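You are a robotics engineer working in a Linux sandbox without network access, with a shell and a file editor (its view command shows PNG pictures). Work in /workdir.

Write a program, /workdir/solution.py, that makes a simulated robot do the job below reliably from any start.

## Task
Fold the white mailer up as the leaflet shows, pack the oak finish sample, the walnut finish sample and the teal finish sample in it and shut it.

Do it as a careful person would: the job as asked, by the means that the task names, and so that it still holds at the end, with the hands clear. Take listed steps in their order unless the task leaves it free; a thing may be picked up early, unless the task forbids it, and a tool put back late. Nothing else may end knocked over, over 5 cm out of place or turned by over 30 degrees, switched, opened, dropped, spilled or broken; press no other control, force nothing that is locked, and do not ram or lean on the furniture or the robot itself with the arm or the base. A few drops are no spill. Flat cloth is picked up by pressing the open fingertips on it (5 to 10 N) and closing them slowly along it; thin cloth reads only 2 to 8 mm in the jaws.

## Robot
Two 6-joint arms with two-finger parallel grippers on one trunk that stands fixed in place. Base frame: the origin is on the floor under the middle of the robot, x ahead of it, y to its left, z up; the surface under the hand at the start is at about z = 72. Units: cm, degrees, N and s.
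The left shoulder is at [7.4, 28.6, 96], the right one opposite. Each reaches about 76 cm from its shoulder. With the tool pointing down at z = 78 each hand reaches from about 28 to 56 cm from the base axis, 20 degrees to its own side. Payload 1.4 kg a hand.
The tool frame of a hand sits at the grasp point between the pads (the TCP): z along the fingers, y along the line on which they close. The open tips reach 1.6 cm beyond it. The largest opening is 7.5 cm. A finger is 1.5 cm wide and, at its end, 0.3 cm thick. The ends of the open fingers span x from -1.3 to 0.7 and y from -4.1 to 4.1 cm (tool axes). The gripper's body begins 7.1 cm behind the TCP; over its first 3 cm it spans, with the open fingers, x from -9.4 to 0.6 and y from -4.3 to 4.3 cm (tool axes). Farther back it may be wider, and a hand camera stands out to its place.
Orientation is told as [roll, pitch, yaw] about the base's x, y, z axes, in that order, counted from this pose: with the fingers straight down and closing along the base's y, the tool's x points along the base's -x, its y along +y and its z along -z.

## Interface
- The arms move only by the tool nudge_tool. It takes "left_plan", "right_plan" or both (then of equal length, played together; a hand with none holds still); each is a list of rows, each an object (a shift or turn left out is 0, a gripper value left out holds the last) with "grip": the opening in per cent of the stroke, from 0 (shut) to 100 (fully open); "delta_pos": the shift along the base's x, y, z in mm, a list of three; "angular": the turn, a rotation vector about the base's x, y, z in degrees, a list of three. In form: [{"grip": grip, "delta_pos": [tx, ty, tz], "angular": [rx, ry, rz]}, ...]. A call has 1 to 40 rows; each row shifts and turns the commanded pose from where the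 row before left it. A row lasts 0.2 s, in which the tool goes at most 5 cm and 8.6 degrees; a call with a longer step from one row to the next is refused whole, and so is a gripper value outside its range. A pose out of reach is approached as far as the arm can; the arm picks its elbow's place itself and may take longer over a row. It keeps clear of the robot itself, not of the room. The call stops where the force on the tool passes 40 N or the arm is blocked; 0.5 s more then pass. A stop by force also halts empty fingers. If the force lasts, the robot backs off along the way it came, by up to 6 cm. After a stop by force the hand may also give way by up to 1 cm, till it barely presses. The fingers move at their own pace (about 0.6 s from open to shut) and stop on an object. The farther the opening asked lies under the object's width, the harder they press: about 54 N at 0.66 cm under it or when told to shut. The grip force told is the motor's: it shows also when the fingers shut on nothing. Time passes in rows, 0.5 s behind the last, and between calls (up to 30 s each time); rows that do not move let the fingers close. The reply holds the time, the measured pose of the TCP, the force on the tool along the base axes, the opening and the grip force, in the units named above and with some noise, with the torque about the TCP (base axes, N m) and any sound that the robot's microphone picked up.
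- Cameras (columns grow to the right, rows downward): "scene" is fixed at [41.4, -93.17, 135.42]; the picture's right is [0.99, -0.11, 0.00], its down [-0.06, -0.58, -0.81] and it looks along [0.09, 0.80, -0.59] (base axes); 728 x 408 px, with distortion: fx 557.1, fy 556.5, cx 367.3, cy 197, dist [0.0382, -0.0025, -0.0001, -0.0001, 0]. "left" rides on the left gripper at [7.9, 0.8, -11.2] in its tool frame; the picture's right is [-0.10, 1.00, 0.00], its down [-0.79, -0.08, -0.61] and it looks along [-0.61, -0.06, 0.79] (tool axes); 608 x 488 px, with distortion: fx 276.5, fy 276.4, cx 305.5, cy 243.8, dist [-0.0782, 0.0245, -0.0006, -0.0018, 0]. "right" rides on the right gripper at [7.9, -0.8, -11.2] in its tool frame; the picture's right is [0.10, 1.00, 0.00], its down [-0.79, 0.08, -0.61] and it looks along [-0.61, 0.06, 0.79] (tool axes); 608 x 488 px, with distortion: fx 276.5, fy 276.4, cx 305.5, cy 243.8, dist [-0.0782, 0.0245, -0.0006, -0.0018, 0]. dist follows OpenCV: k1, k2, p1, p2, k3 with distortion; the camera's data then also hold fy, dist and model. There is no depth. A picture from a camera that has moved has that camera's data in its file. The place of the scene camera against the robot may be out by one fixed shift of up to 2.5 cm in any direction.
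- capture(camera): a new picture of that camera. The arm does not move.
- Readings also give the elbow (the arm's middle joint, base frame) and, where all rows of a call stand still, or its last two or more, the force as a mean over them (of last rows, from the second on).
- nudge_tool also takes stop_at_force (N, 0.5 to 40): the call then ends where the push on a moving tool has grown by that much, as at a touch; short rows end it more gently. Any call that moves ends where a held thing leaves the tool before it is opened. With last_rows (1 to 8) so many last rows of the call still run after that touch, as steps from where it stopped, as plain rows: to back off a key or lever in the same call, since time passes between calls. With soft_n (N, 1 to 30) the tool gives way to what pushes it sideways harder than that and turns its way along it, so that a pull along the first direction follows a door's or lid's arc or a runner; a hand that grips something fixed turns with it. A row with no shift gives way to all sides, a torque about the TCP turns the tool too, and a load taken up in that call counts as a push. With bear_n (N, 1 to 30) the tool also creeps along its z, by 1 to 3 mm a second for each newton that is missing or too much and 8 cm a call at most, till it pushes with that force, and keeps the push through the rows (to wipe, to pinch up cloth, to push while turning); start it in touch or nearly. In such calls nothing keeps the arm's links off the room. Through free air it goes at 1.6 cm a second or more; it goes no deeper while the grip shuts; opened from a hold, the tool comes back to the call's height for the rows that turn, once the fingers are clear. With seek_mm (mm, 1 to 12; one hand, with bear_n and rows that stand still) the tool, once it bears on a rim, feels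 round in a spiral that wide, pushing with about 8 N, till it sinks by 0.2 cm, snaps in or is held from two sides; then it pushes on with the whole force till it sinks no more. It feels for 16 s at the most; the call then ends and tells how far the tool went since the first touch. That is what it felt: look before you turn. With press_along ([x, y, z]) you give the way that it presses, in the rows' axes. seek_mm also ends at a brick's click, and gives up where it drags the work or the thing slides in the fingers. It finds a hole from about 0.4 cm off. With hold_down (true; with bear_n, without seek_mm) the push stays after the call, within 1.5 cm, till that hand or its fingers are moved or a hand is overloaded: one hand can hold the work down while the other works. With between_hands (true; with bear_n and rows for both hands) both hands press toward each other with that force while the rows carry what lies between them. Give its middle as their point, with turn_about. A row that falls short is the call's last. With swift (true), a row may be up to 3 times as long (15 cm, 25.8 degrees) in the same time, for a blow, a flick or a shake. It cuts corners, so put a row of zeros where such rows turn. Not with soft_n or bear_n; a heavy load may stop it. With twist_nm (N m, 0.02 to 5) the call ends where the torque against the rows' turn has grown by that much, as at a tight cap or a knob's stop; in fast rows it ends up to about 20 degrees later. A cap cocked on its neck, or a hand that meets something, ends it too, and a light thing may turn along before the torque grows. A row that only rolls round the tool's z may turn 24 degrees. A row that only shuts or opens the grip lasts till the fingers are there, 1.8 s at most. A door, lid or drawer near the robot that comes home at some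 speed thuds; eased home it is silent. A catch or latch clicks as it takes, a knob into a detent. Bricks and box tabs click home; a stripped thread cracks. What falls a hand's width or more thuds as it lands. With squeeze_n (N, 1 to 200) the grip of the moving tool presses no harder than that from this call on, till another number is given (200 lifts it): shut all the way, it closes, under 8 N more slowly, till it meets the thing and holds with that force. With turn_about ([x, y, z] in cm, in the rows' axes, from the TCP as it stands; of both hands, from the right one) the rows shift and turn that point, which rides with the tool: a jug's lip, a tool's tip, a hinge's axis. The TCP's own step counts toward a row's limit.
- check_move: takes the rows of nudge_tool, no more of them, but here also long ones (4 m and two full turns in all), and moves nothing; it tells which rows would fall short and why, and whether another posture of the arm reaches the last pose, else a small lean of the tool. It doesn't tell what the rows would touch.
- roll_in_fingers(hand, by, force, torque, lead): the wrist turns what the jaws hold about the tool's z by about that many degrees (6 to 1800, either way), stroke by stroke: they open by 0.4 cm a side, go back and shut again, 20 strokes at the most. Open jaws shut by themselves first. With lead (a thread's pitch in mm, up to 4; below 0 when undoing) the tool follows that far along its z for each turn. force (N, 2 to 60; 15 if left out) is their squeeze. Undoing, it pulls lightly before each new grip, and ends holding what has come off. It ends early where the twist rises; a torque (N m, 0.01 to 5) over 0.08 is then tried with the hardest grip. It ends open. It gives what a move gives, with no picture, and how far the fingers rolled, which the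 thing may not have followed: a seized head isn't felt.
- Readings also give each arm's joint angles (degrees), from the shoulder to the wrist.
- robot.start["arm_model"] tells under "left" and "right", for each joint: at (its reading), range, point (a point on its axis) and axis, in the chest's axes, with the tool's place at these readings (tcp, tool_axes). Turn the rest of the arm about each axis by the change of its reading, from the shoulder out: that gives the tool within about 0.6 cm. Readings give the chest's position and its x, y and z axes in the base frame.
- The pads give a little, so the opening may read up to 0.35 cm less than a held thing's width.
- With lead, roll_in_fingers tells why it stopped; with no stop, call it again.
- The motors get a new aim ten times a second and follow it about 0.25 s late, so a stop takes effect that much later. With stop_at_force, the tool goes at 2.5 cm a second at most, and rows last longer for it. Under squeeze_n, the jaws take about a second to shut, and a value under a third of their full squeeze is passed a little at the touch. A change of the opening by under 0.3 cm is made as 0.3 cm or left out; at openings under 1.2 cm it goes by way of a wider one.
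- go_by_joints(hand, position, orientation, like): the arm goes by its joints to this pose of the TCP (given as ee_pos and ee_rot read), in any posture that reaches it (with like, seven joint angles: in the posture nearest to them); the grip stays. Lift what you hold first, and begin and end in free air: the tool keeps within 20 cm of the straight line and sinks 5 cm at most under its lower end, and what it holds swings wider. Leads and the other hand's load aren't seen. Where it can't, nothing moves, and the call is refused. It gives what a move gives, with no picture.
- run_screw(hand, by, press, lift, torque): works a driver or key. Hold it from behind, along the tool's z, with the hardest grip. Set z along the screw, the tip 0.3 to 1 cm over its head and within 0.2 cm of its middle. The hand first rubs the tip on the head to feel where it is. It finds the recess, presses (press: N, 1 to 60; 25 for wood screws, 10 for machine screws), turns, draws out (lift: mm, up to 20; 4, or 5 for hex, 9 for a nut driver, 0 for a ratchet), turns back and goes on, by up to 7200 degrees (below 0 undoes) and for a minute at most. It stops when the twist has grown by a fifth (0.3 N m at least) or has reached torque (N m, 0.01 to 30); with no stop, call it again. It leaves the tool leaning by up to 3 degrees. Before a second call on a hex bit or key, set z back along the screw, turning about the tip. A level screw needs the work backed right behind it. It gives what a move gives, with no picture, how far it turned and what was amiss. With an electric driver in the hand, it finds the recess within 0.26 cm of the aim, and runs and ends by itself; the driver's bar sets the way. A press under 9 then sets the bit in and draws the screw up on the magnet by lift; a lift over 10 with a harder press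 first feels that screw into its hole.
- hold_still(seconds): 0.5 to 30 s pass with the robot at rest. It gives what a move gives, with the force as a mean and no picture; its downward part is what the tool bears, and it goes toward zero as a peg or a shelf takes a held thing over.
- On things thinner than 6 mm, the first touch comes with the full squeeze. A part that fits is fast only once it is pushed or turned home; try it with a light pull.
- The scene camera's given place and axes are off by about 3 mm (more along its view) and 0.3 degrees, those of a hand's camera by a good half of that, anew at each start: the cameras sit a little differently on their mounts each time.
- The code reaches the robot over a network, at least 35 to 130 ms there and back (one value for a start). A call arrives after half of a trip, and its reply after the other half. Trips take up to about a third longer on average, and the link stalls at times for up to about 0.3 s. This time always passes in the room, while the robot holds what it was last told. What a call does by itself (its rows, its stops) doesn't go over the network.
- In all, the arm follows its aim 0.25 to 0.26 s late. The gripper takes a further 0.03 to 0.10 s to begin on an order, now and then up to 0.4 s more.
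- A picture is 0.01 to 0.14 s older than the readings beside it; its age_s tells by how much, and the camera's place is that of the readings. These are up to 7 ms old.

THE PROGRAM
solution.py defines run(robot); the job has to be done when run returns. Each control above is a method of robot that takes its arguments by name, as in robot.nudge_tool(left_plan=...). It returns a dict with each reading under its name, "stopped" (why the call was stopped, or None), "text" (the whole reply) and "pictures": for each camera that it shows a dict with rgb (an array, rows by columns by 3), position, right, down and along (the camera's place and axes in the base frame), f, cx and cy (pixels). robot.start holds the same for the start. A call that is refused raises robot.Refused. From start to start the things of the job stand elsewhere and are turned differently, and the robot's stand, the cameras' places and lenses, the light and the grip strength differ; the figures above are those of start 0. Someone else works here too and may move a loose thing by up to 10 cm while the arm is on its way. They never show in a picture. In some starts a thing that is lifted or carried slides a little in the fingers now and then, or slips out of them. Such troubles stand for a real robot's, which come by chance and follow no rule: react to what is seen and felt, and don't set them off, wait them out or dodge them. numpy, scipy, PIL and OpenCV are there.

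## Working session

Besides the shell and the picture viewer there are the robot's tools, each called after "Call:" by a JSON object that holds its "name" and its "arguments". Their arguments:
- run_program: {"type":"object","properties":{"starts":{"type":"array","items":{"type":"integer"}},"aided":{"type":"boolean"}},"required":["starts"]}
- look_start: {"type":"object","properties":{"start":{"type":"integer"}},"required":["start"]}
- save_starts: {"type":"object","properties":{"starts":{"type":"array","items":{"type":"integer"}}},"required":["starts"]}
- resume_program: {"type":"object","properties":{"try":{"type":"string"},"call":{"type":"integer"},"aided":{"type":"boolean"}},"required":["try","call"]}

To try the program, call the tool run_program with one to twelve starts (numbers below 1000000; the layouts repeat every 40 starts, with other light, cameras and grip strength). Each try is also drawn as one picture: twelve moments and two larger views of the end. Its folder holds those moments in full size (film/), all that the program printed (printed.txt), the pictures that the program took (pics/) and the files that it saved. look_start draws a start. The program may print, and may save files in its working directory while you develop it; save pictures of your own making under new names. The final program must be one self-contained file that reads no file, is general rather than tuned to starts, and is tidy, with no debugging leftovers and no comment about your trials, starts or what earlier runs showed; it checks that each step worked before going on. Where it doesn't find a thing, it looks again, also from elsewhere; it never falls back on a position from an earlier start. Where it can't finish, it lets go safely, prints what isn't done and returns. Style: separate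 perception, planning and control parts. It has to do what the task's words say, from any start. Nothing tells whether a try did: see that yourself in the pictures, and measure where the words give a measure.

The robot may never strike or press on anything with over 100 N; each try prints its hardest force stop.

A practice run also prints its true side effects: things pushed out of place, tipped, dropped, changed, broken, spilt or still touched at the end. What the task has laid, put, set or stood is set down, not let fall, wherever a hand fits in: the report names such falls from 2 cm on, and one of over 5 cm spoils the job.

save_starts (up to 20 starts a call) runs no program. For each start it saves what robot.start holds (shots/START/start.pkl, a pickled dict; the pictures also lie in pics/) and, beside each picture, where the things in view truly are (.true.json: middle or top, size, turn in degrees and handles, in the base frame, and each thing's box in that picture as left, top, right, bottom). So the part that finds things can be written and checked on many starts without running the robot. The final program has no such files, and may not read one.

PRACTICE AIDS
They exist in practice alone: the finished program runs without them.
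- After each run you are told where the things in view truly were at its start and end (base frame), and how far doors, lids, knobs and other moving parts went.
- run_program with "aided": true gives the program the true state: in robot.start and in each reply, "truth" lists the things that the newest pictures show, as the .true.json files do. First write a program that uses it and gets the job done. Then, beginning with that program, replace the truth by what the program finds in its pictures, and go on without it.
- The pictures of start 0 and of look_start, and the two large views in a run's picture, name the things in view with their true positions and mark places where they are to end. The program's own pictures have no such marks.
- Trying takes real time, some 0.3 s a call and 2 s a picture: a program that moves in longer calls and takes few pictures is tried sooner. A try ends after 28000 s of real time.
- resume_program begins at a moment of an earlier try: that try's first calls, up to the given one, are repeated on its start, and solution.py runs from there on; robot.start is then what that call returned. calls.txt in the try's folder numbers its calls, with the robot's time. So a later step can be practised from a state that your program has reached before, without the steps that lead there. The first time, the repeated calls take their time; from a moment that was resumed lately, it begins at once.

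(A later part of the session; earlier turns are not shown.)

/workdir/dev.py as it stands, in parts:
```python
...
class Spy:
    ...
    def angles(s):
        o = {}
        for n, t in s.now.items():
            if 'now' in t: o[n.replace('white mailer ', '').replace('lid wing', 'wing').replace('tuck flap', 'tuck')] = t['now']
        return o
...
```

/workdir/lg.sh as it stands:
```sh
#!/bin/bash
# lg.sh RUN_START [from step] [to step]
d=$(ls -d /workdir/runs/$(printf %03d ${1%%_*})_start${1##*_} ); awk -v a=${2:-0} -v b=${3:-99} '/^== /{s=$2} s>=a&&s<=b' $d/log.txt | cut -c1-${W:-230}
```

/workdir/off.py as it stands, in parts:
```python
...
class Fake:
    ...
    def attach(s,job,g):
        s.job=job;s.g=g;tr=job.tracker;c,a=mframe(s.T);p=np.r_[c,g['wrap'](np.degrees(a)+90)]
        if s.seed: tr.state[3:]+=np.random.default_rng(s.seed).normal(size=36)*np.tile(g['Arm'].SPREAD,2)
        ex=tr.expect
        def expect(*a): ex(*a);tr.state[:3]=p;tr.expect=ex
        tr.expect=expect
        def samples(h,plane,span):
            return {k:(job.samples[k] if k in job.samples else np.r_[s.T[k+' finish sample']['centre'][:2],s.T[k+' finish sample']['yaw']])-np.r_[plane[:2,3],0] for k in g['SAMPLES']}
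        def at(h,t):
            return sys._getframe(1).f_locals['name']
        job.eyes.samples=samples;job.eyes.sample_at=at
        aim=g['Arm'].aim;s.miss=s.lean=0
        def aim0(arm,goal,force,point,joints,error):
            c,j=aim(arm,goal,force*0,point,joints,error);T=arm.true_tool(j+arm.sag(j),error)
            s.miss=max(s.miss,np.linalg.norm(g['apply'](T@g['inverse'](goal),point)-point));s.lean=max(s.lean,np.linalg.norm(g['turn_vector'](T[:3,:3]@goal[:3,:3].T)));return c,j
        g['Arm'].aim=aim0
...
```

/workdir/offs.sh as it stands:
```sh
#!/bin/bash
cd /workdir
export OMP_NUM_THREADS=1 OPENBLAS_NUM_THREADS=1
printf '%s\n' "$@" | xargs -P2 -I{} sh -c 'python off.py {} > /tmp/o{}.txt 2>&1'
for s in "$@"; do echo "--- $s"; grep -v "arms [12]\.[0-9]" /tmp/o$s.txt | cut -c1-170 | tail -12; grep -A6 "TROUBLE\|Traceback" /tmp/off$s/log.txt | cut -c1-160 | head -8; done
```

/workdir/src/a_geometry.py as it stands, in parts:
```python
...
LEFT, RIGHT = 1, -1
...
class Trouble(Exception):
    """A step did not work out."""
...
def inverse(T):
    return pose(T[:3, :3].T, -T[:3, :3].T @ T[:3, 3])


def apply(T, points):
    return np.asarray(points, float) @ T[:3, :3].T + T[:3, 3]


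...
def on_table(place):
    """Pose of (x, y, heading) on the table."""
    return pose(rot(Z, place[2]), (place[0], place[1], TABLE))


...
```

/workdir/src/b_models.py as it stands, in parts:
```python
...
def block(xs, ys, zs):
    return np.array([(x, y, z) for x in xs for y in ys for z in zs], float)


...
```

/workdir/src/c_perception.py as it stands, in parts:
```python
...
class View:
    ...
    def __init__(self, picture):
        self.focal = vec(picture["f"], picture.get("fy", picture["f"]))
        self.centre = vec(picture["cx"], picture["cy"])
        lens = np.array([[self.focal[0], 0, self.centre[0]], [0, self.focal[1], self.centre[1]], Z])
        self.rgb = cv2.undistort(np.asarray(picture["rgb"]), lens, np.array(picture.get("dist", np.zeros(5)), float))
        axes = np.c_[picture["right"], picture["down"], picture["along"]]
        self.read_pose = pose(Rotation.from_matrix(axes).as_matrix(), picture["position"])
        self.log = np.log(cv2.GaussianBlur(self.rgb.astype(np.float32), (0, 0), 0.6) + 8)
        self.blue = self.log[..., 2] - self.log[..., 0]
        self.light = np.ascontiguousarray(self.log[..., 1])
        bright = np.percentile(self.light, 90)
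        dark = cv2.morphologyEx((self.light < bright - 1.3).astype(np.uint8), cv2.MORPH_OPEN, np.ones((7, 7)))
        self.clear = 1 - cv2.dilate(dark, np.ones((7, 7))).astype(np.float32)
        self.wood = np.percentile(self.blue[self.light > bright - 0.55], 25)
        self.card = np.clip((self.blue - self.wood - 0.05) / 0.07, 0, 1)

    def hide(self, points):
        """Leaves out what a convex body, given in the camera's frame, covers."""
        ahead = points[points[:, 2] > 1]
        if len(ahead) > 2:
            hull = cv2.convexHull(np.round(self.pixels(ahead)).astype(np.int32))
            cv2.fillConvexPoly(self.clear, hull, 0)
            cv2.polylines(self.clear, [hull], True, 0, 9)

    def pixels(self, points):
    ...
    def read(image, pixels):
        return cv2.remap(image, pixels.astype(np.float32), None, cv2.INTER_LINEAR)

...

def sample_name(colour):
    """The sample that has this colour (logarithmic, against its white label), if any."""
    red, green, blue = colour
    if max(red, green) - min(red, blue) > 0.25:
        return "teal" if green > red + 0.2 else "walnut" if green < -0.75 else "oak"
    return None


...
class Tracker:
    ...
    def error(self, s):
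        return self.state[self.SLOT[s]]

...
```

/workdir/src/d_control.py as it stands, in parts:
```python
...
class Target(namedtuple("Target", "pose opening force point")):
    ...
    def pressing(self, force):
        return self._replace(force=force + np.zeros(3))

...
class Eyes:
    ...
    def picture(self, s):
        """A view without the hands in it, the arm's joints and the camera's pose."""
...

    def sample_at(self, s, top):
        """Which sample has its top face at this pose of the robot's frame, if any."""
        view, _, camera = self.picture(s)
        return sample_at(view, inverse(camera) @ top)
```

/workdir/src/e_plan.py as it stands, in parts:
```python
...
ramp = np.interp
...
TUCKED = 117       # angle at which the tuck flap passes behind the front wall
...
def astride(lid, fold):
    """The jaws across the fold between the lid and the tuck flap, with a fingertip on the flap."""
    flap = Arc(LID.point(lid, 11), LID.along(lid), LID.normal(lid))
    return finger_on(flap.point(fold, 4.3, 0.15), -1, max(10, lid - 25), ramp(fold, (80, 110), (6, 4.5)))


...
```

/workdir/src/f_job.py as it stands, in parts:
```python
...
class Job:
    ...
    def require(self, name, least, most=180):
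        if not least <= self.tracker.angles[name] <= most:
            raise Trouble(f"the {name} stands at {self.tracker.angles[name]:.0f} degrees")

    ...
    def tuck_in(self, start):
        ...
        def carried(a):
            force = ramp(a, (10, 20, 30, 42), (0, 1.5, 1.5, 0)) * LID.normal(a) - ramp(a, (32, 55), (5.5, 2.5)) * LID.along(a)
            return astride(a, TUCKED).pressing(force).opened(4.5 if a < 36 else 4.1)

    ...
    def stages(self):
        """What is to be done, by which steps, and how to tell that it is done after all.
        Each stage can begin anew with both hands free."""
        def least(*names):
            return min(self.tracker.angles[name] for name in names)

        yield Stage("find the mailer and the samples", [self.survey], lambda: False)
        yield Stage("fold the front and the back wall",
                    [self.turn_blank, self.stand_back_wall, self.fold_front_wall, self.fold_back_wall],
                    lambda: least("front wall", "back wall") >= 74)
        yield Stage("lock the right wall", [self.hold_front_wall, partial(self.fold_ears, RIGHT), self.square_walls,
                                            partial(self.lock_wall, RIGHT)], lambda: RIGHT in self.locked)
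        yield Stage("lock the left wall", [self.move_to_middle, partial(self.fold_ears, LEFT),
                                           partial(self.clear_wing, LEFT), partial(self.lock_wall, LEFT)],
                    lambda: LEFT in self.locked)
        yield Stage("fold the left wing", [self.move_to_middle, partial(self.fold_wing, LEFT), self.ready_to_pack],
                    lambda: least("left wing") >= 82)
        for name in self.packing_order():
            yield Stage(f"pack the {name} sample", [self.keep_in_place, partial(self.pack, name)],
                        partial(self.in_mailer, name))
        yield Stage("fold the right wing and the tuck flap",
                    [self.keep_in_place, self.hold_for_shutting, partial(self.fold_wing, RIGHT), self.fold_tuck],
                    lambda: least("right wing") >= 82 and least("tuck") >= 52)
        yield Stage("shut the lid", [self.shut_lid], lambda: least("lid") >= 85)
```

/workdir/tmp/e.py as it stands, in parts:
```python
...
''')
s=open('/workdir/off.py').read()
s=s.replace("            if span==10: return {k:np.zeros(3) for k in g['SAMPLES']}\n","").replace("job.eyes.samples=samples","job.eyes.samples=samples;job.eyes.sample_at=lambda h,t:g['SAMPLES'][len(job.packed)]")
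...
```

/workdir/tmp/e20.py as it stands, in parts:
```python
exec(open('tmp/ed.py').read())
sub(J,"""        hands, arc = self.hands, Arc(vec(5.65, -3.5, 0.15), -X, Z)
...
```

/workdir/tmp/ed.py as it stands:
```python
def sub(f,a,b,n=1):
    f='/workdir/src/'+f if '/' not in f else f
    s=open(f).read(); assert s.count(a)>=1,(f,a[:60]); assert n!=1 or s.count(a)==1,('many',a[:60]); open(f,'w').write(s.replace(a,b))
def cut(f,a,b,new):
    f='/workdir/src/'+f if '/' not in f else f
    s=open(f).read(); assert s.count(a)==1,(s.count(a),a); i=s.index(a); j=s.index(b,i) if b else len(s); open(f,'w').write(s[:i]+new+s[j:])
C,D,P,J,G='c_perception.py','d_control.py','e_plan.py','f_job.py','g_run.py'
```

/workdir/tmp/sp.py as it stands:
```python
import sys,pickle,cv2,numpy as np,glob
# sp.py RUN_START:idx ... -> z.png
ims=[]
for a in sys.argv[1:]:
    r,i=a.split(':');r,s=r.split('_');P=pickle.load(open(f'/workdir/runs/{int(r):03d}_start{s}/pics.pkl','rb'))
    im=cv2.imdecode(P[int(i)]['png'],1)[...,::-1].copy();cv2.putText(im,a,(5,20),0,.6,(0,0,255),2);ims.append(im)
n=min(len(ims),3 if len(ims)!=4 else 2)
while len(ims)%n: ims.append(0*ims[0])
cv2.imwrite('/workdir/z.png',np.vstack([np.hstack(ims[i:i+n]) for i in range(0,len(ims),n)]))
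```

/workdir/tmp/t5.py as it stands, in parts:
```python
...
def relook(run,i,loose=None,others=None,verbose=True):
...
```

```bash
cd /workdir; W=190 ./lg.sh 93_43
```

```text
600#336 let_go:1340 L[-1.8 9.4 5.1]l54 o0.9
601#337 let_go:1341 L[-1.6 9.2 5.2]l54 o3.0 lwt=88
602#338 let_go:1342 L[-5.6 9.2 9.7]l54 o3.0
605#339 shut_lid:1713 L[-7.1 12. 19.1]l10 o7.5 R[-6.9 -11.9 19.1]l10 o7.5
LOOK 0 right share 0.94 score 147 [42.2 7.3 -2.4] B[0.1 0. 0.8] lid 1/2 tuck 60/58 lwt 80/88
608#341 shut_lid:1718 L[4.9 -0.5 24.1]l23 o6.0 R[-8.9 -21.7 18.9]l10 o7.5
609#342 shut_lid:1719 L[4.8 -0.5 21.6]l22 o6.0
612#343 pinch_fol:1741 L[4.4 -0.5 18.]l22e[0.4 0.2 -0.6] o5.6 tuck=100
613#344 pinch_fol:1745 L[4.3 -0.5 18.3]l23 o5.6 tuck=96
614#345 pinch_fol:1745 L[4.3 -0.5 18.4]l22 o5.6 tuck=94
615#346 tuck_in:1754 L[1.2 -0.5 16.7]l21e[-1.1 0.1 -1.1] o4.5 bw=91 lid=14 tuck=98
616#347 tuck_in:1754 L[0. -0.5 15.6]l22e[0.2 0.1 -0.6] o4.5 lid=20 tuck=102
617#348 tuck_in:1754 L[-0.8 -0.5 14.9]l22e[0.6 0.1 -0.4] o4.5 lid=25
619#349 tuck_in:1754 L[-1.7 -0.5 14.2]l23e[0.6 0.1 -0.3] o4.2 lid=34 tuck=98
620#350 tuck_in:1754 L[-2.9 -0.4 13.]l26e[0.2 0.2 -0.6] o4.2 lid=44 tuck=93
621#351 tuck_in:1754 L[-4.1 -0.5 11.4]l33e[-0.1 0.1 -0.5] o4.2 lid=55 tuck=88
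622#352 tuck_in:1754 L[-4.8 -0.4 9.6]l42 o4.1 lid=66 tuck=86
624#353 tuck_in:1756 L[-5.2 -0.4 9.1]l20e[-0.4 0.2 -0.5] o7.0 lid=76 tuck=58
626#354 shut_lid:1723 L[-5.5 -0.5 7.7]l20e[-0.2 0.2 0.7] o7.0 fw=90 lid=86 tuck=47
627#355 shut_lid:1725 L[-5.4 -0.5 7.6]l20e[-0.1 0.1 0.6] o7.0 tuck=44
629#356 shut_lid:1725 L[-5.4 -0.7 7.6]l20e[-0.1 -0.1 0.5] o7.0 tuck=41
647#358 shut_lid:1727 L[-5.3 -0.5 14.6]l20 o7.0 lid=54 tuck=46
650#359 shut_lid:1728 L[-7.1 11.8 18.6]l10 o7.5 R[-7.1 -11.8 19.]l11 o7.5
LOOK 1 right share 0.87 score 57 [42.1 7.2 -2.1] B[0.4 0.1 -0.1] lid 55/54 tuck 57/46 lwt 80/88
!! TROUBLE the lid stands at 55 degrees
== 0 RECOVER call 360
652#361 withdraw:1039 L[-7. 15. 18.3]l10 o7.5
654#362 withdraw:1041 L[-6.9 12. 18.9]l10 o7.5
654#363 withdraw:1039 R[-6.7 -14.6 18.7]l10e[0.4 0.4 -0.4] o7.5
656#364 withdraw:1041 R[-6.8 -11.9 19.1]l11 o7.5
LOOK 2 left share 0.93 score 74 [42.2 7.2 -2.6] B[0.3 0.1 0.4] lid 55/54 tuck 48/46 lwt 80/88
LOOK 3 right share 0.93 score 73 [42.2 7.2 -2.4] B[0.3 0.1 0.2] lid 56/54 tuck 45/46 lwt 80/88
662#367 shut_lid:1713 L[-7. 12. 19.]l10 o7.5 R[-6.9 -11.9 19.]l10 o7.5
LOOK 4 right share 0.93 score 77 [42.2 7.3 -2.2] B[0.3 0. 0.1] lid 56/54 tuck 45/46 lwt 80/88
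665#369 shut_lid:1718 L[-5.3 -0.4 17.2]l36 o6.0 R[-8.8 -21.7 18.8]l10 o7.5
666#370 shut_lid:1719 L[-5.3 -0.6 15.1]l36 o6.0
670#371 pinch_fol:1741 L[-0.5 -0.7 11.1]l40e[1.8 -0.1 1.2] o4.5 lid=65 tuck=65 B[4.6 -0.1 -0.6]
671#372 pinch_fol:1745 L[-1. -0.8 10.8]l39e[1.3 -0.2 0.8] o4.5
672#373 pinch_fol:1745 L[-1. -0.8 10.8]l39e[1.3 -0.2 0.8] o4.5
673#374 tuck_in:1754 L[-2.9 -0.4 8.3]l43 o4.1 lid=75 tuck=58
675#375 tuck_in:1756 L[-6.6 0.1 8.4]l19e[-1.8 0.7 -1.1] o7.0 lid=70 tuck=61 B[5.2 -0.1 -0.5]
677#376 shut_lid:1723 L[-6.7 0.1 6.]l19e[-1.4 0.7 -1.] o7.0 lid=79 tuck=63
679#377 shut_lid:1725 L[-7.8 0.8 5.]l18e[-2.6 1.4 -2.1] o7.0 lid=76
680#378 shut_lid:1725 L[-9.9 1.7 3.6]l18e[-4.6 2.4 -3.5] o7.0 lid=68
698#380 shut_lid:1727 L[-5.3 -0.5 14.4]l20e[-0. 0.1 -0.6] o7.0 lid=50 tuck=58 B[7.6 -0.9 -1.1]
701#381 shut_lid:1728 L[-7.2 12.1 18.3]l10e[-0.2 0.1 -0.7] o7.5 R[-7. -11.6 19.]l10 o7.5
LOOK 5 right share 0.95 score 79 [49.8 6.3 -4.2] B[-0. -0.1 0.9] lid 90/50 tuck 90/58 lwt 80/88
END t 701 cpu 10 bw=91 fw=90 lfe=90 rfe=90 lbe=89 rbe=89 low=89 lwt=88 riw=100 row=90 rwt=80 liw=90 lw=91 lid=50 rw=95 tuck=58
```

```bash
cd /workdir && rm -f z.png && python tmp/sp.py 93_43:5 91_43:1 93_43:4 && cat > tmp/t6.py <<'EOF'
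exec(open('/workdir/tmp/t5.py').read().split("if __name__")[0])
import glob,pickle
_l=load
def load(run):
    P=pickle.load(open(glob.glob('/workdir/runs/%03d_start%s'%run)[0]+'/pics.pkl','rb'));return P,_l((89,43))[1]
relook((93,43),5)
EOF
OMP_NUM_THREADS=1 python tmp/t6.py; grep -n "def shut_lid" -A48 src_bak_h/f_job.py
```

```text
   from {'lid': 90} -> {'lid': 90} 0.05 -137
   from {'lid': 82} -> {'lid': 82} 0.04 -121
   from {'lid': 70} -> {'lid': 69} 0.04 -127
   from {'lid': 52} -> {'lid': 52} 0.08 -76
   from {'lid': 32} -> {'lid': 37} 0.22 -66
   from {'lid': 90} -> {'lid': 90} 0.95 79
   from {'lid': 90} -> {'lid': 90} 0.95 79
   from {'lid': 90} -> {'lid': 90} 0.95 79
   from {'lid': 82} -> {'lid': 82} 0.94 64
   from {'lid': 82} -> {'lid': 82} 0.94 64
   from {'lid': 82} -> {'lid': 82} 0.94 64
   from {'lid': 70} -> {'lid': 70} 0.91 48
   from {'lid': 70} -> {'lid': 70} 0.91 48
   from {'lid': 70} -> {'lid': 70} 0.91 48
   from {'lid': 52} -> {'lid': 52} 0.88 27
   from {'lid': 52} -> {'lid': 52} 0.88 27
   from {'lid': 52} -> {'lid': 52} 0.17 -46
   from {'lid': 32} -> {'lid': 37} 0.30 -38
   from {'lid': 32} -> {'lid': 37} 0.34 -36
   from {'lid': 32} -> {'lid': 37} 0.30 -38
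(93, 43) 5 {'lid': '90/50'}
639:    def shut_lid(self):
640-        """The left hand draws the lid down by its fold while the right guides the tuck flap in."""
641-        hands, arc = self.hands, Arc(vec(5.65, 0, 6.65), Z, -X)
642-        flat, slant = level_hand(LEFT, 35, 52), leaning(55, -116, -95)
643-        lower = -np.sign(flat[2, 1])
644-
645-        def lid(a, push=2, bear=0):
646-            hook = spot_at(vec(0.65, 0.8 * lower, -0.6), arc.point(a, 11.15) + Y, flat)
647-            top = spot_at(vec(0.3, 0.25 * lower, 1.6), arc.point(a, 9.2, 0.15), flat)
648-            shift = ramp(a, (46, 58), (0, 1)) * (top.pose - hook.pose)[:3, 3]
649-            return hook.shifted(shift).pressing(push * arc.normal(a) - bear * arc.along(a))
650-
651-        def tuck(a, fold, force, radius=4.4, behind=0.15):
652-            flap = Arc(arc.point(a, 11) - 1.5 * Y, arc.along(a), arc.normal(a))
653-            return tip_at(flap.point(fold, radius, behind), slant).pressing(force * flap.normal(fold))
654-
655-        def front(x, z):
656-            return tip_at(vec(x, -1.5, z), slant)
657-
658-        hands.move({RIGHT: [tip_at(vec(-6, -12, 16), leaning(45, -120, 150)), tip_at(vec(-7, -10, 12), leaning(55, -116, -150)),
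659-                            tip_at(vec(-8, -8, 9), slant)]}, squeeze_n=200)
660-        self.let_go(LEFT)
661-        hands.move({LEFT: [tip_at(vec(-3, 14, 15), level_hand(LEFT, 45, 50)), lid(0, 0).shifted((-4, 6, 5)),
662-                           lid(0, 0).shifted(2.5 * Z)], RIGHT: [front(-8, 7), front(-7.5, 4), front(-6.2, 3.7)]})
663-        hands.move({LEFT: lid(0, 0, 2)}, step=1, wait=1)
664-        hands.move({LEFT: [lid(a, 2, ramp(a, (15, 45), (2, 0.5))) for a in range(5, 46, 5)]}, step=1)
665-        rest = self.tracker.angles["tuck"]
666-        hands.move({RIGHT: [front(-8.5, 5), front(-10, 9), tuck(45, rest, 0, 8.3), tuck(45, rest, 0, 7, 2), tuck(45, rest, 0, 4.6, 1.8)],
667-                    LEFT: [lid(45, 1.5), lid(47, 1.5)]}, step=1.8)
668-        force, folds = 3, np.linspace(rest, 116, 5)
669-        hands.move({RIGHT: [tuck(45, fold, push) for fold, push in zip(folds, np.linspace(0.5, force, 5))]}, step=1, wait=1)
670-        for a, fold in ((47, 116), (47, 116), (47, 116), (53, 116), (59, 113), (65, 107)):
671-            aimed = hands.aimed(RIGHT)
672-            force = np.clip(force + 2.2 * (aimed.point - hands.tip(RIGHT)) @ unit(aimed.force), 1, 8)
673-            hands.move({LEFT: lid(a, 3), RIGHT: tuck(a, fold, force, ramp(a, (47, 65), (4.4, 3.7)))}, step=1, wait=1)
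674-        hands.move({RIGHT: [tuck(65, 100, 0, 3.4, 1), front(-9, 10), front(-11, 11).shifted(-4 * Y)]}, step=1.5)
675-        hands.move({LEFT: [lid(a) for a in (72, 78, 84, 90)]}, step=1, wait=1)
676-        for force in (6, 12):
677-            hands.move({LEFT: lid(90, force)}, step=0.7, wait=2)
678-        hands.dwell(15)
679-        hands.move({LEFT: [lid(90, 0), lid(90, 0).shifted((0, 3, 9))]}, step=1.5)
680-        hands.move({RIGHT: [tip_at(vec(-8, -12, 16), leaning(45, -116, -150)), overview(RIGHT)], LEFT: overview(LEFT)}, wait=1)
681-        self.folded({"lid": 90, "tuck": 90}, 0.6, 3)
682-        self.see(LEFT, loose={"lid": 3}, others=AJAR)
683-        self.require("lid", 85)
684-
685-    def stages(self):
686-        """What is to be done, by which steps, and how to tell that it is done after all.
687-        Each stage can begin anew with both hands free."""
```

View /workdir/z.png

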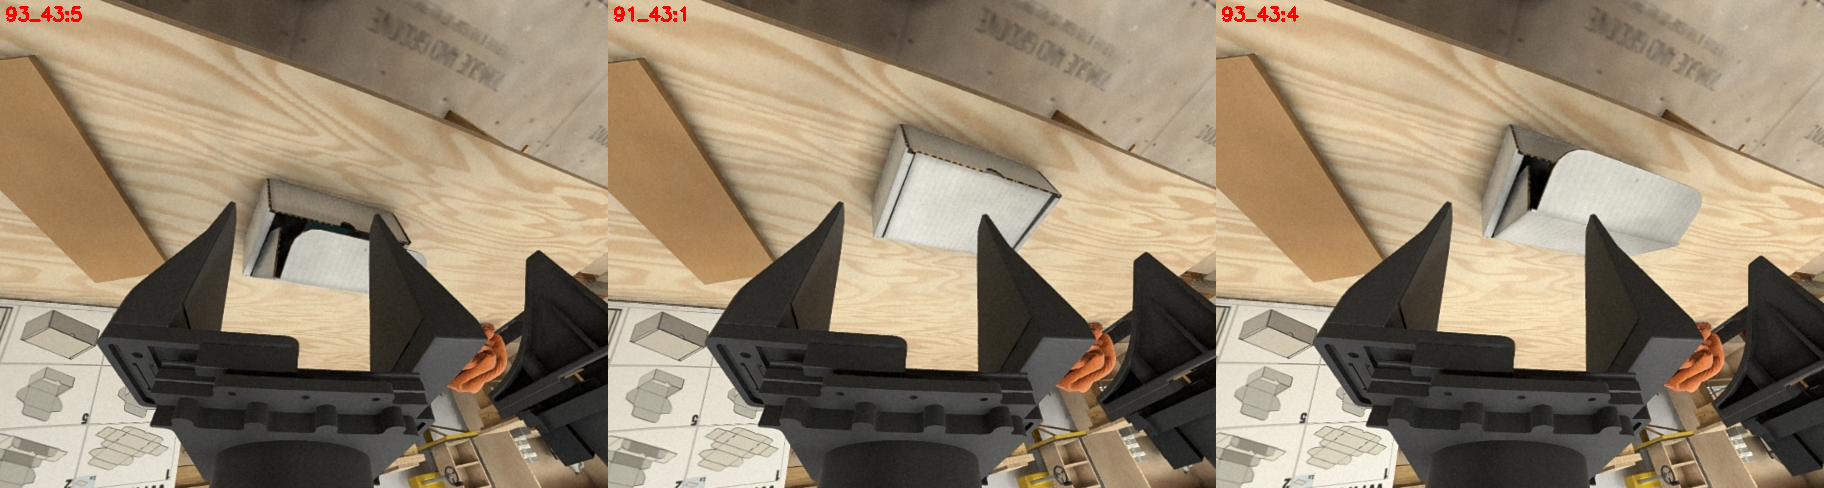

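```bash
cd /workdir && cat > tmp/e21.py <<'EOF'
exec(open('tmp/ed.py').read())
sub(C,"""        self.wood = np""","""        self.free = np.ones_like(self.clear)
        self.wood = np""")
sub(C,"""            cv2.fillConvexPoly(self.clear, hull, 0)
            cv2.polylines(self.clear, [hull], True, 0, 9)
""","""            cv2.fillConvexPoly(self.free, hull, 0)
            cv2.polylines(self.free, [hull], True, 0, 9)
            self.clear *= self.free
""")
sub(C,"""def sample_name(colour):""","""def evenly_light(view, points):
    \"\"\"Whether there is no dark gap at these points, as far as the hands leave them in view.\"\"\"
    pixels = view.pixels(points)[None]
    light = view.read(view.light, pixels)[view.read(view.free, pixels) > 0.99]
    return len(light) > len(points) / 4 and np.ptp(np.percentile(light, (4, 90))) < 0.6


def sample_name(colour):""")
sub(D,"""    def sample_at(self, s, top):""","""    def covered(self, s):
        \"\"\"Whether the mailer's top is closed up to the front wall.\"\"\"
        view, _, camera = self.picture(s)
        top = block(np.linspace(-4.6, 2, 12), np.linspace(-7.6, 7.6, 20), [6.8])
        return evenly_light(view, apply(inverse(camera) @ self.hands.frame, top))

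    def sample_at(self, s, top):""")
sub(J,"""        self.require("lid", 85)
""","""        if not self.is_shut():
            raise Trouble("the lid does not stay shut")

    def is_shut(self):
        return self.tracker.angles["lid"] >= 85 and any(self.eyes.covered(s) for s in (RIGHT, LEFT))
""")
sub(J,"""[self.shut_lid], lambda: least("lid") >= 85)""","""[self.shut_lid], self.is_shut)""")
sub(J,"return astride(a, TUCKED).pressing(force)","return astride(a, TUCKED + ramp(a, (15, 45), (0, 7))).pressing(force)")
sub('/workdir/off.py',"job.eyes.samples=samples;","job.eyes.covered=lambda s:True;job.eyes.samples=samples;")
EOF
python tmp/e21.py; cat > tmp/t6.py <<'EOF'
exec(open('/workdir/tmp/t5.py').read().split("if __name__")[0])
import glob,pickle
_l=load
def load(run):
    P=pickle.load(open(glob.glob('/workdir/runs/%03d_start%s'%run)[0]+'/pics.pkl','rb'));return P,_l((89,43))[1]
for r,i in (((93,43),5),((91,43),1),((93,43),4),((93,43),2)):
    P,tr,V,f=relook(r,i,verbose=False);p=P[i];cam=tr.camera(p['s'],p['joints'],tr.error(p['s']))
    pts=apply(inverse(cam)@on_table(tr.place),block(np.linspace(-4.6, 2, 12), np.linspace(-7.6, 7.6, 20), [6.8]))
    px=V.pixels(pts)[None];l=V.read(V.light,px)[V.read(V.free,px)>.99];print(len(l),np.percentile(l,(4,50,90)).round(2).tolist(),evenly_light(V,pts))
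EOF
OMP_NUM_THREADS=1 python tmp/t6.py; ./offs.sh 5 20; python build.py rec=3
```

```text
(93, 43) 5 {'lid': '90/50'}
187 [2.63, 5.32, 5.37] False
(91, 43) 1 {'lid': '90/91'}
199 [5.3, 5.39, 5.44] True
(93, 43) 4 {'lid': '56/54', 'tuck': '45/46'}
196 [2.56, 5.39, 5.43] False
(93, 43) 2 {'lid': '55/54', 'tuck': '48/46'}
200 [3.53, 5.08, 5.19] False
--- 5
   fold_ear:1379 lean15 
The mailer is folded, packed and shut.
time 504
--- 20
   stroke:1137 lean3 
   lift_edge:1220 lean3 
   lift_edge:1222 lean3 
!! carry:1346 plat 1.4 cam l[ -6  18 138  27  65 -97] [40. 15. 80.]
   nudge_bac:1425 lean3 
   nudge_bac:1429 lean3 
   fold_ear:1379 lean21 
!! straddle:1327 plat 1.1 cam l[ 18  21 164 -57 104  11] [40. 14.  0.]
!! let_go:1357 plat 0.8 cam l[ 22  -6 170 -36 108  14] [40. 14.  0.]
!! shut_lid:1728 plat 0.8 cam l[  4   8 109  60  80 -11] r[44 33 74 63 84 30] [40. 14.  0.]
The mailer is folded, packed and shut.
time 521
```

Call:
{"name": "run_program", "arguments": {"starts": [51,60,41,42,44,46,47,48,50,55,56,57], "aided": true}}

```text
start 51: the program ran to its end; ended at 657 s after 357 calls; force stops 0; side effects: none; picture: runs/094_start51/film.png
truly, at the start (base frame, cm): white mailer middle [28.0, 16.7, 72.1], turned -123.0 degrees; oak finish sample middle [40.8, -14.6, 74.2], turned 85.0 degrees; white mailer inside top [28.3, 16.5, 72.3], turned -123.0 degrees; walnut finish sample middle [31.9, -13.8, 74.2], turned 85.0 degrees; teal finish sample middle [22.9, -13.1, 74.2], turned 85.0 degrees; sample board middle [31.9, -13.8, 72.7], turned 85.0 degrees; white mailer back wall middle [35.4, 11.8, 72.1], turned to -0.0 degrees (shut 90.0, open 0.0); white mailer left back ear middle [41.9, 21.9, 72.1], turned to 0.0 degrees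 (shut 90.0, open 0.0); white mailer right lid wing middle [36.6, -2.3, 72.1], turned to 0.0 degrees (shut 90.0, open 0.0); white mailer left outer wall middle [35.2, 27.6, 72.1], turned to -0.0 degrees (shut 90.0, open 0.0); white mailer right back ear middle [28.7, 1.9, 72.1], turned to 0.0 degrees (shut 90.0, open 0.0); white mailer left wall top middle [37.2, 30.6, 72.1], turned to 0.0 degrees (shut 90.0, open 0.0); white mailer lid middle [42.7, 7.0, 72.1], turned to -0.0 degrees (shut 90.0, open 0.0); white mailer left lid wing middle [48.8, 16.2, 72.1], turned to 0.0 degrees (shut 90.0, open 0.0); white mailer front wall middle [20.6, 21.6, 72.1], turned to 0.0 degrees (shut 90.0, open 0.0); white mailer left front ear middle [27.3, 31.5, 72.1], turned to -0.0 degrees (shut 90.0, open 0.0)
truly, at the end (base frame, cm): white mailer middle [40.8, 6.9, 72.1], turned -90.0 degrees; oak finish sample middle [41.0, 5.9, 73.1], turned 0.0 degrees; white mailer inside top [41.2, 6.9, 72.3], turned -90.0 degrees; walnut finish sample middle [41.1, 5.8, 74.7], turned 0.0 degrees; teal finish sample middle [41.1, 5.9, 76.3], turned 0.0 degrees; white mailer left wall top middle [40.8, 16.4, 78.7], turned to 80.2 degrees (shut 90.0, open 0.0); white mailer right wall top middle [40.7, -2.7, 78.7], turned to 80.8 degrees (shut 90.0, open 0.0); white mailer left lid wing middle [40.9, 15.4, 76.0], turned to 92.6 degrees (shut 90.0, open 0.0); white mailer left inner wall middle [40.8, 16.0, 75.6], turned to 99.1 degrees (shut 90.0, open 0.0); white mailer left outer wall middle [40.8, 16.7, 75.4], turned to 89.7 degrees (shut 90.0, open 0.0); white mailer right lid wing middle [40.8, -1.7, 76.0], turned to 93.8 degrees (shut 90.0, open 0.0); white mailer right inner wall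 middle [40.7, -2.3, 75.6], turned to 98.5 degrees (shut 90.0, open 0.0); white mailer right outer wall middle [40.7, -3.0, 75.4], turned to 89.6 degrees (shut 90.0, open 0.0); white mailer lid middle [40.8, 6.9, 78.4], turned to 91.2 degrees (shut 90.0, open 0.0); white mailer front wall middle [35.1, 6.9, 75.4], turned to 89.2 degrees (shut 90.0, open 0.0); white mailer tuck flap middle [35.4, 6.9, 75.3], turned to 88.4 degrees (shut 90.0, open 0.0)
truly, parts that move: white mailer back wall turns from 90 (shut) to 0 (open) degrees: -0 at the start, -0 to 154.7 on the way, 91.2 at the end; white mailer left back ear turns from 90 (shut) to 0 (open) degrees: 0 at the start, -53.6 to 151 on the way, 89.5 at the end; white mailer right lid wing turns from 90 (shut) to 0 (open) degrees: 0 at the start, 0 to 158 on the way, 93.8 at the end; white mailer left outer wall turns from 90 (shut) to 0 (open) degrees: -0 at the start, -0.1 to 90.4 on the way, 89.7 at the end; white mailer right back ear turns from 90 (shut) to 0 (open) degrees: 0 at the start, -53.6 to 153 on the way, 89.5 at the end; white mailer left wall top turns from 90 (shut) to 0 (open) degrees: 0 at the start, -0.7 to 98.4 on the way, 80.2 at the end; white mailer lid turns from 90 (shut) to 0 (open) degrees: -0 at the start, -4.9 to 91.3 on the way, 91.2 at the end; white mailer left lid wing turns from 90 (shut) to 0 (open) degrees: 0 at the start, 0 to 157.3 on the way, 92.6 at the end
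The mailer is folded, packed and shut.

start 60: the program ran to its end; ended at 666 s after 391 calls; force stops 0; side effects: none; picture: runs/094_start60/film.png
truly, at the start (base frame, cm): white mailer middle [48.8, 29.8, 72.1], turned -79.0 degrees; oak finish sample middle [59.1, -22.1, 74.2], turned 33.0 degrees; white mailer inside top [49.2, 29.9, 72.3], turned -79.0 degrees; walnut finish sample middle [54.2, -14.5, 74.2], turned 33.0 degrees; teal finish sample middle [49.3, -7.0, 74.2], turned 33.0 degrees; white shop rag middle [20.0, -57.0, 90.3], its own corners [[12.8, -64.1, 90.1], [13.4, -64.2, 90.3], [13.5, -63.9, 90.4], [13.1, -63.4, 90.6]], 27% lying open; lipping strip middle [45.0, -60.0, 90.9], turned 90.0 degrees; white mailer front wall middle [40.1, 28.0, 72.1], turned to 0.0 degrees (shut 90.0, open 0.0); white mailer right front ear middle [42.5, 16.3, 72.1], turned to -0.0 degrees (shut 90.0, open 0.0); white mailer right outer wall middle [51.3, 16.9, 72.1], turned to -0.0 degrees (shut 90.0, open 0.0); white mailer left front ear middle [37.8, 39.8, 72.1], turned to -0.0 degrees (shut 90.0, open 0.0); white mailer right wall top middle [52.1, 13.4, 72.1], turned to 0.0 degrees (shut 90.0, open 0.0); white mailer right inner wall middle [52.8, 10.0, 72.1], turned to 0.0 degrees (shut 90.0, open 0.0); white mailer left outer wall middle [46.2, 42.6, 72.1], turned to -0.0 degrees (shut 90.0, open 0.0); white mailer back wall middle [57.5, 31.6, 72.1], turned to -0.0 degrees (shut 90.0, open 0.0); white mailer right back ear middle [59.7, 19.8, 72.1], turned to 0.0 degrees (shut 90.0, open 0.0)
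truly, at the end (base frame, cm): white mailer middle [40.2, 14.2, 72.1], turned -91.0 degrees; oak finish sample middle [40.1, 13.1, 73.1], turned 0.0 degrees; white mailer inside top [40.6, 14.2, 72.3], turned -91.0 degrees; walnut finish sample middle [40.2, 13.2, 74.7], turned 0.0 degrees; teal finish sample middle [40.2, 13.2, 76.3], turned 0.0 degrees; white mailer lid middle [46.1, 14.1, 84.1], turned to -1.4 degrees (shut 90.0, open 0.0); white mailer front wall middle [34.5, 14.3, 75.4], turned to 89.4 degrees (shut 90.0, open 0.0); white mailer left lid wing middle [43.8, 22.8, 84.2], turned to 90.3 degrees (shut 90.0, open 0.0); white mailer tuck flap middle [46.4, 14.1, 92.5], turned to -0.0 degrees (shut 90.0, open 0.0); white mailer right wall top middle [40.1, 4.7, 78.7], turned to 79.9 degrees (shut 90.0, open 0.0); white mailer left wall top middle [40.3, 23.7, 78.7], turned to 81.4 degrees (shut 90.0, open 0.0); white mailer back wall middle [45.9, 14.1, 75.4], turned to 89.2 degrees (shut 90.0, open 0.0); white mailer right inner wall middle [40.1, 5.1, 75.6], turned to 99.3 degrees (shut 90.0, open 0.0); white mailer right front ear middle [36.9, 4.7, 75.3], turned to 89.5 degrees (shut 90.0, open 0.0); white mailer right lid wing middle [46.0, 3.0, 84.2], turned to 0.6 degrees (shut 90.0, open 0.0); white mailer left inner wall middle [40.3, 23.3, 75.6], turned to 97.9 degrees (shut 90.0, open 0.0)
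truly, parts that move: white mailer front wall turns from 90 (shut) to 0 (open) degrees: 0 at the start, -0.2 to 126.9 on the way, 89.4 at the end; white mailer right front ear turns from 90 (shut) to 0 (open) degrees: -0 at the start, -0 to 152.3 on the way, 89.5 at the end; white mailer right outer wall turns from 90 (shut) to 0 (open) degrees: -0 at the start, -0.3 to 90.4 on the way, 89.6 at the end; white mailer left front ear turns from 90 (shut) to 0 (open) degrees: -0 at the start, -0 to 151.4 on the way, 89.5 at the end; white mailer right wall top turns from 90 (shut) to 0 (open) degrees: 0 at the start, 0 to 98.1 on the way, 79.9 at the end; white mailer right inner wall turns from 90 (shut) to 0 (open) degrees: 0 at the start, 0 to 107.5 on the way, 99.3 at the end; white mailer left outer wall turns from 90 (shut) to 0 (open) degrees: -0 at the start, -2.7 to 90.4 on the way, 89.6 at the end; white mailer back wall turns from 90 (shut) to 0 (open) degrees: -0 at the start, -0 to 155.6 on the way, 89.2 at the end

start 41: the program ran to its end; ended at 616 s after 347 calls; force stops 0; side effects: none; picture: runs/094_start41/film.png
truly, at the start (base frame, cm): white mailer middle [46.6, 10.1, 72.1], turned -83.0 degrees; oak finish sample middle [41.8, -26.6, 74.2], turned -85.0 degrees; white mailer inside top [47.0, 10.1, 72.3], turned -83.0 degrees; walnut finish sample middle [50.8, -25.8, 74.2], turned -85.0 degrees; teal finish sample middle [59.8, -25.0, 74.2], turned -85.0 degrees; white shop rag middle [20.0, -67.0, 90.3], its own corners [[12.8, -74.1, 90.1], [13.4, -74.2, 90.3], [13.5, -73.9, 90.4], [13.1, -73.4, 90.6]], 27% lying open; lipping strip middle [45.0, -70.0, 90.9], turned 90.0 degrees; white mailer front wall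 middle [37.8, 8.9, 72.1], turned to 0.0 degrees (shut 90.0, open 0.0); white mailer left front ear middle [36.4, 20.9, 72.1], turned to -0.0 degrees (shut 90.0, open 0.0); white mailer right front ear middle [39.4, -3.0, 72.1], turned to -0.0 degrees (shut 90.0, open 0.0); white mailer left outer wall middle [44.9, 23.0, 72.1], turned to -0.0 degrees (shut 90.0, open 0.0); white mailer right outer wall middle [48.2, -2.9, 72.1], turned to -0.0 degrees (shut 90.0, open 0.0); white mailer left wall top middle [44.5, 26.6, 72.1], turned to 0.0 degrees (shut 90.0, open 0.0); white mailer right wall top middle [48.7, -6.5, 72.1], turned to 0.0 degrees (shut 90.0, open 0.0); white mailer back wall middle [55.4, 11.2, 72.1], turned to -0.0 degrees (shut 90.0, open 0.0); white mailer left inner wall middle [44.0, 30.1, 72.1], turned to 0.0 degrees (shut 90.0, open 0.0)
truly, at the end (base frame, cm): white mailer middle [42.2, 6.7, 72.1], turned -89.0 degrees; oak finish sample middle [42.5, 5.4, 73.1], turned -179.0 degrees; white mailer inside top [42.6, 6.7, 72.3], turned -89.0 degrees; walnut finish sample middle [42.6, 5.7, 74.7], turned -179.0 degrees; teal finish sample middle [42.6, 5.8, 76.3], turned -178.0 degrees; white mailer left wall top middle [42.0, 16.2, 78.7], turned to 81.3 degrees (shut 90.0, open 0.0); white mailer right wall top middle [42.4, -2.9, 78.7], turned to 82.6 degrees (shut 90.0, open 0.0); white mailer right front ear middle [39.2, -2.9, 75.3], turned to 89.5 degrees (shut 90.0, open 0.0); white mailer left lid wing middle [42.2, 15.2, 76.0], turned to 92.8 degrees (shut 90.0, open 0.0); white mailer right lid wing middle [42.5, -1.8, 76.0], turned to 94.7 degrees (shut 90.0, open 0.0); white mailer left inner wall middle [42.1, 15.8, 75.6],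 turned to 98.0 degrees (shut 90.0, open 0.0); white mailer left outer wall middle [42.0, 16.5, 75.4], turned to 89.6 degrees (shut 90.0, open 0.0); white mailer right inner wall middle [42.4, -2.5, 75.5], turned to 96.7 degrees (shut 90.0, open 0.0); white mailer right outer wall middle [42.4, -3.2, 75.4], turned to 89.6 degrees (shut 90.0, open 0.0); white mailer lid middle [42.2, 6.7, 78.4], turned to 91.2 degrees (shut 90.0, open 0.0); white mailer front wall middle [36.5, 6.6, 75.4], turned to 89.2 degrees (shut 90.0, open 0.0)
truly, parts that move: white mailer front wall turns from 90 (shut) to 0 (open) degrees: 0 at the start, -0.2 to 126.8 on the way, 89.2 at the end; white mailer left front ear turns from 90 (shut) to 0 (open) degrees: -0 at the start, -0 to 150.5 on the way, 89.5 at the end; white mailer right front ear turns from 90 (shut) to 0 (open) degrees: -0 at the start, -0 to 149.6 on the way, 89.5 at the end; white mailer left outer wall turns from 90 (shut) to 0 (open) degrees: -0 at the start, -0.3 to 90.4 on the way, 89.6 at the end; white mailer right outer wall turns from 90 (shut) to 0 (open) degrees: -0 at the start, -0.2 to 90.4 on the way, 89.6 at the end; white mailer left wall top turns from 90 (shut) to 0 (open) degrees: 0 at the start, 0 to 98.3 on the way, 81.3 at the end; white mailer right wall top turns from 90 (shut) to 0 (open) degrees: 0 at the start, 0 to 98.1 on the way, 82.6 at the end; white mailer back wall turns from 90 (shut) to 0 (open) degrees: -0 at the start, -0 to 158.1 on the way, 91.2 at the end
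The mailer is folded, packed and shut.

start 42: the program ran to its end; ended at 801 s after 422 calls; force stops 0; side effects: none; picture: runs/094_start42/film.png
truly, at the start (base frame, cm): white mailer middle [28.4, 10.1, 72.1], turned -57.0 degrees; oak finish sample middle [27.1, -22.4, 74.2], turned -124.0 degrees; white mailer inside top [28.8, 10.3, 72.3], turned -57.0 degrees; walnut finish sample middle [34.5, -27.4, 74.2], turned -124.0 degrees; teal finish sample middle [42.0, -32.4, 74.2], turned -124.0 degrees; sample board middle [34.5, -27.4, 72.7], turned -124.0 degrees; white mailer back wall middle [35.9, 14.9, 72.1], turned to -0.0 degrees (shut 90.0, open 0.0); white mailer right outer wall middle [35.5, -1.0, 72.1], turned to -0.0 degrees (shut 90.0, open 0.0); white mailer right back ear middle [42.3, 4.7, 72.1], turned to 0.0 degrees (shut 90.0, open 0.0); white mailer front wall middle [21.0, 5.3, 72.1], turned to 0.0 degrees (shut 90.0, open 0.0); white mailer right wall top middle [37.4, -4.0, 72.1], turned to 0.0 degrees (shut 90.0, open 0.0); white mailer right front ear middle [27.5, -4.8, 72.1], turned to -0.0 degrees (shut 90.0, open 0.0); white mailer lid middle [43.3, 19.6, 72.1], turned to -0.0 degrees (shut 90.0, open 0.0); white mailer right inner wall middle [39.3, -6.9, 72.1], turned to 0.0 degrees (shut 90.0, open 0.0); white mailer right lid wing middle [49.3, 10.3, 72.1], turned to 0.0 degrees (shut 90.0, open 0.0); white mailer left back ear middle [29.3, 24.9, 72.1], turned to 0.0 degrees (shut 90.0, open 0.0)
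truly, at the end (base frame, cm): white mailer middle [41.6, 7.2, 72.1], turned -89.0 degrees; oak finish sample middle [41.7, 6.0, 73.1], turned -179.0 degrees; white mailer inside top [42.0, 7.2, 72.3], turned -89.0 degrees; walnut finish sample middle [42.4, 5.8, 74.7], turned -179.0 degrees; teal finish sample middle [42.1, 6.4, 76.3], turned -179.0 degrees; white mailer left wall top middle [41.5, 16.7, 78.7], turned to 88.0 degrees (shut 90.0, open 0.0); white mailer right wall top middle [41.8, -2.3, 78.7], turned to 81.7 degrees (shut 90.0, open 0.0); white mailer left lid wing middle [41.6, 15.7, 76.0], turned to 94.6 degrees (shut 90.0, open 0.0); white mailer left outer wall middle [41.5, 17.0, 75.4], turned to 89.6 degrees (shut 90.0, open 0.0); white mailer left inner wall middle [41.5, 16.3, 75.5], turned to 91.4 degrees (shut 90.0, open 0.0); white mailer right lid wing middle [41.9, -1.3, 76.0], turned to 95.3 degrees (shut 90.0, open 0.0); white mailer right inner wall middle [41.8, -2.0, 75.6], turned to 97.6 degrees (shut 90.0, open 0.0); white mailer right outer wall middle [41.8, -2.7, 75.4], turned to 89.6 degrees (shut 90.0, open 0.0); white mailer lid middle [41.7, 7.2, 78.4], turned to 91.2 degrees (shut 90.0, open 0.0); white mailer front wall middle [36.0, 7.1, 75.4], turned to 89.2 degrees (shut 90.0, open 0.0); white mailer tuck flap middle [36.3, 7.1, 75.3], turned to 88.4 degrees (shut 90.0, open 0.0)
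truly, parts that move: white mailer back wall turns from 90 (shut) to 0 (open) degrees: -0 at the start, -0 to 155.8 on the way, 91.2 at the end; white mailer right outer wall turns from 90 (shut) to 0 (open) degrees: -0 at the start, -0.2 to 90.4 on the way, 89.6 at the end; white mailer right back ear turns from 90 (shut) to 0 (open) degrees: 0 at the start, -57.2 to 155.3 on the way, 89.5 at the end; white mailer front wall turns from 90 (shut) to 0 (open) degrees: 0 at the start, -0.2 to 125.1 on the way, 89.2 at the end; white mailer right wall top turns from 90 (shut) to 0 (open) degrees: 0 at the start, 0 to 98.1 on the way, 81.7 at the end; white mailer right front ear turns from 90 (shut) to 0 (open) degrees: -0 at the start, -0 to 149.1 on the way, 89.5 at the end; white mailer lid turns from 90 (shut) to 0 (open) degrees: -0 at the start, -4.6 to 91.3 on the way, 91.2 at the end; white mailer right inner wall turns from 90 (shut) to 0 (open) degrees: 0 at the start, 0 to 105 on the way, 97.6 at the end
The mailer is folded, packed and shut.

start 44: the program ran to its end; ended at 270 s after 152 calls; force stops 0; side effects: none; picture: runs/094_start44/film.png
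truly, at the start (base frame, cm): white mailer middle [37.1, 21.6, 72.1], turned -81.0 degrees; oak finish sample middle [31.5, -13.1, 74.2], turned -104.0 degrees; white mailer inside top [37.5, 21.7, 72.3], turned -81.0 degrees; walnut finish sample middle [40.2, -15.3, 74.2], turned -104.0 degrees; teal finish sample middle [49.0, -17.5, 74.2], turned -104.0 degrees; sample board middle [40.2, -15.3, 72.7], turned -104.0 degrees; white mailer front wall middle [28.3, 20.3, 72.1], turned to 0.0 degrees (shut 90.0, open 0.0); white mailer right front ear middle [30.3, 8.4, 72.1], turned to -0.0 degrees (shut 90.0, open 0.0); white mailer right inner wall middle [40.3, 1.7, 72.1], turned to 0.0 degrees (shut 90.0, open 0.0); white mailer right outer wall middle [39.2, 8.7, 72.1], turned to -0.0 degrees (shut 90.0, open 0.0); white mailer right wall top middle [39.7, 5.2, 72.1], turned to 0.0 degrees (shut 90.0, open 0.0); white mailer left front ear middle [26.6, 32.1, 72.1], turned to -0.0 degrees (shut 90.0, open 0.0); white mailer back wall middle [45.9, 23.0, 72.1], turned to -0.0 degrees (shut 90.0, open 0.0); white mailer right back ear middle [47.6, 11.2, 72.1], turned to 0.0 degrees (shut 90.0, open 0.0); white mailer left outer wall middle [35.1, 34.6, 72.1], turned to -0.0 degrees (shut 90.0, open 0.0); white mailer left wall top middle [34.5, 38.1, 72.1], turned to 0.0 degrees (shut 90.0, open 0.0)
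truly, at the end (base frame, cm): white mailer middle [41.4, 16.2, 72.1], turned -6.0 degrees; oak finish sample middle [31.5, -13.1, 74.2], turned -104.0 degrees; white mailer inside top [41.5, 16.6, 72.3], turned -6.0 degrees; walnut finish sample middle [40.2, -15.3, 74.2], turned -104.0 degrees; teal finish sample middle [49.0, -17.5, 74.2], turned -104.0 degrees; white mailer left front ear middle [28.6, 9.1, 73.5], turned to 0.1 degrees (shut 90.0, open 0.0); white mailer left lid wing middle [31.5, 28.0, 83.1], turned to 0.1 degrees (shut 90.0, open 0.0); white mailer right front ear middle [52.5, 6.5, 73.5], turned to 0.0 degrees (shut 90.0, open 0.0); white mailer left outer wall middle [28.4, 17.6, 72.2], turned to 0.2 degrees (shut 90.0, open 0.0); white mailer left wall top middle [24.8, 18.0, 72.2], turned to -0.0 degrees (shut 90.0, open 0.0); white mailer front wall middle [40.5, 7.7, 73.5], turned to 25.5 degrees (shut 90.0, open 0.0); white mailer right lid wing middle [53.6, 25.6, 83.1], turned to 0.2 degrees (shut 90.0, open 0.0); white mailer left back ear middle [30.2, 24.4, 75.0], turned to 0.1 degrees (shut 90.0, open 0.0); white mailer left inner wall middle [21.3, 18.4, 72.2], turned to -0.0 degrees (shut 90.0, open 0.0); white mailer lid middle [42.6, 26.8, 83.1], turned to 0.2 degrees (shut 90.0, open 0.0); white mailer right outer wall middle [54.5, 14.8, 72.2], turned to 0.1 degrees (shut 90.0, open 0.0)
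truly, parts that move: white mailer front wall turns from 90 (shut) to 0 (open) degrees: 0 at the start, 0 to 46.8 on the way, 25.5 at the end; white mailer right front ear turns from 90 (shut) to 0 (open) degrees: -0 at the start, -0 to -0 on the way, 0 at the end; white mailer right inner wall turns from 90 (shut) to 0 (open) degrees: 0 at the start, 0 to 0 on the way, -0 at the end; white mailer right outer wall turns from 90 (shut) to 0 (open) degrees: -0 at the start, -0.2 to 0.4 on the way, 0.1 at the end; white mailer right wall top turns from 90 (shut) to 0 (open) degrees: 0 at the start, 0 to 0.1 on the way, 0.1 at the end; white mailer left front ear turns from 90 (shut) to 0 (open) degrees: -0 at the start, -0 to 0.1 on the way, 0.1 at the end; white mailer back wall turns from 90 (shut) to 0 (open) degrees: -0 at the start, -0 to 130.2 on the way, 65.6 at the end; white mailer right back ear turns from 90 (shut) to 0 (open) degrees: 0 at the start, 0 to 0.1 on the way, 0.1 at the end
Stopped, as stopped in row 5 (right hand): the arm was blocked (hand on something outside); the commanded pose is now the measured one. Not done: fold the front and the back wall, lock the right wall, lock the left wall, fold the left wing, pack the oak sample, pack the walnut sample, pack the teal sample, fold the right wing and the tuck flap, shut the lid.

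start 46: the program ran to its end; ended at 649 s after 345 calls; force stops 0; side effects: none; picture: runs/094_start46/film.png
truly, at the start (base frame, cm): white mailer middle [37.0, 25.1, 72.1], turned -101.0 degrees; oak finish sample middle [49.0, -12.1, 74.2], turned 111.0 degrees; white mailer inside top [37.4, 25.0, 72.3], turned -101.0 degrees; walnut finish sample middle [40.5, -15.3, 74.2], turned 111.0 degrees; teal finish sample middle [32.1, -18.5, 74.2], turned 111.0 degrees; lipping strip middle [35.0, -60.0, 90.9], turned 90.0 degrees; white mailer front wall middle [28.3, 26.8, 72.1], turned to 0.0 degrees (shut 90.0, open 0.0); white mailer right outer wall middle [34.5, 12.2, 72.1], turned to -0.0 degrees (shut 90.0, open 0.0); white mailer right front ear middle [26.1, 15.0, 72.1], turned to -0.0 degrees (shut 90.0, open 0.0); white mailer right wall top middle [33.9, 8.7, 72.1], turned to 0.0 degrees (shut 90.0, open 0.0); white mailer back wall middle [45.8, 23.4, 72.1], turned to -0.0 degrees (shut 90.0, open 0.0); white mailer right back ear middle [43.4, 11.6, 72.1], turned to 0.0 degrees (shut 90.0, open 0.0); white mailer right inner wall middle [33.2, 5.3, 72.1], turned to 0.0 degrees (shut 90.0, open 0.0); white mailer left front ear middle [30.7, 38.6, 72.1], turned to -0.0 degrees (shut 90.0, open 0.0); white mailer left outer wall middle [39.5, 38.0, 72.1], turned to -0.0 degrees (shut 90.0, open 0.0); white mailer left back ear middle [47.9, 35.2, 72.1], turned to 0.0 degrees (shut 90.0, open 0.0)
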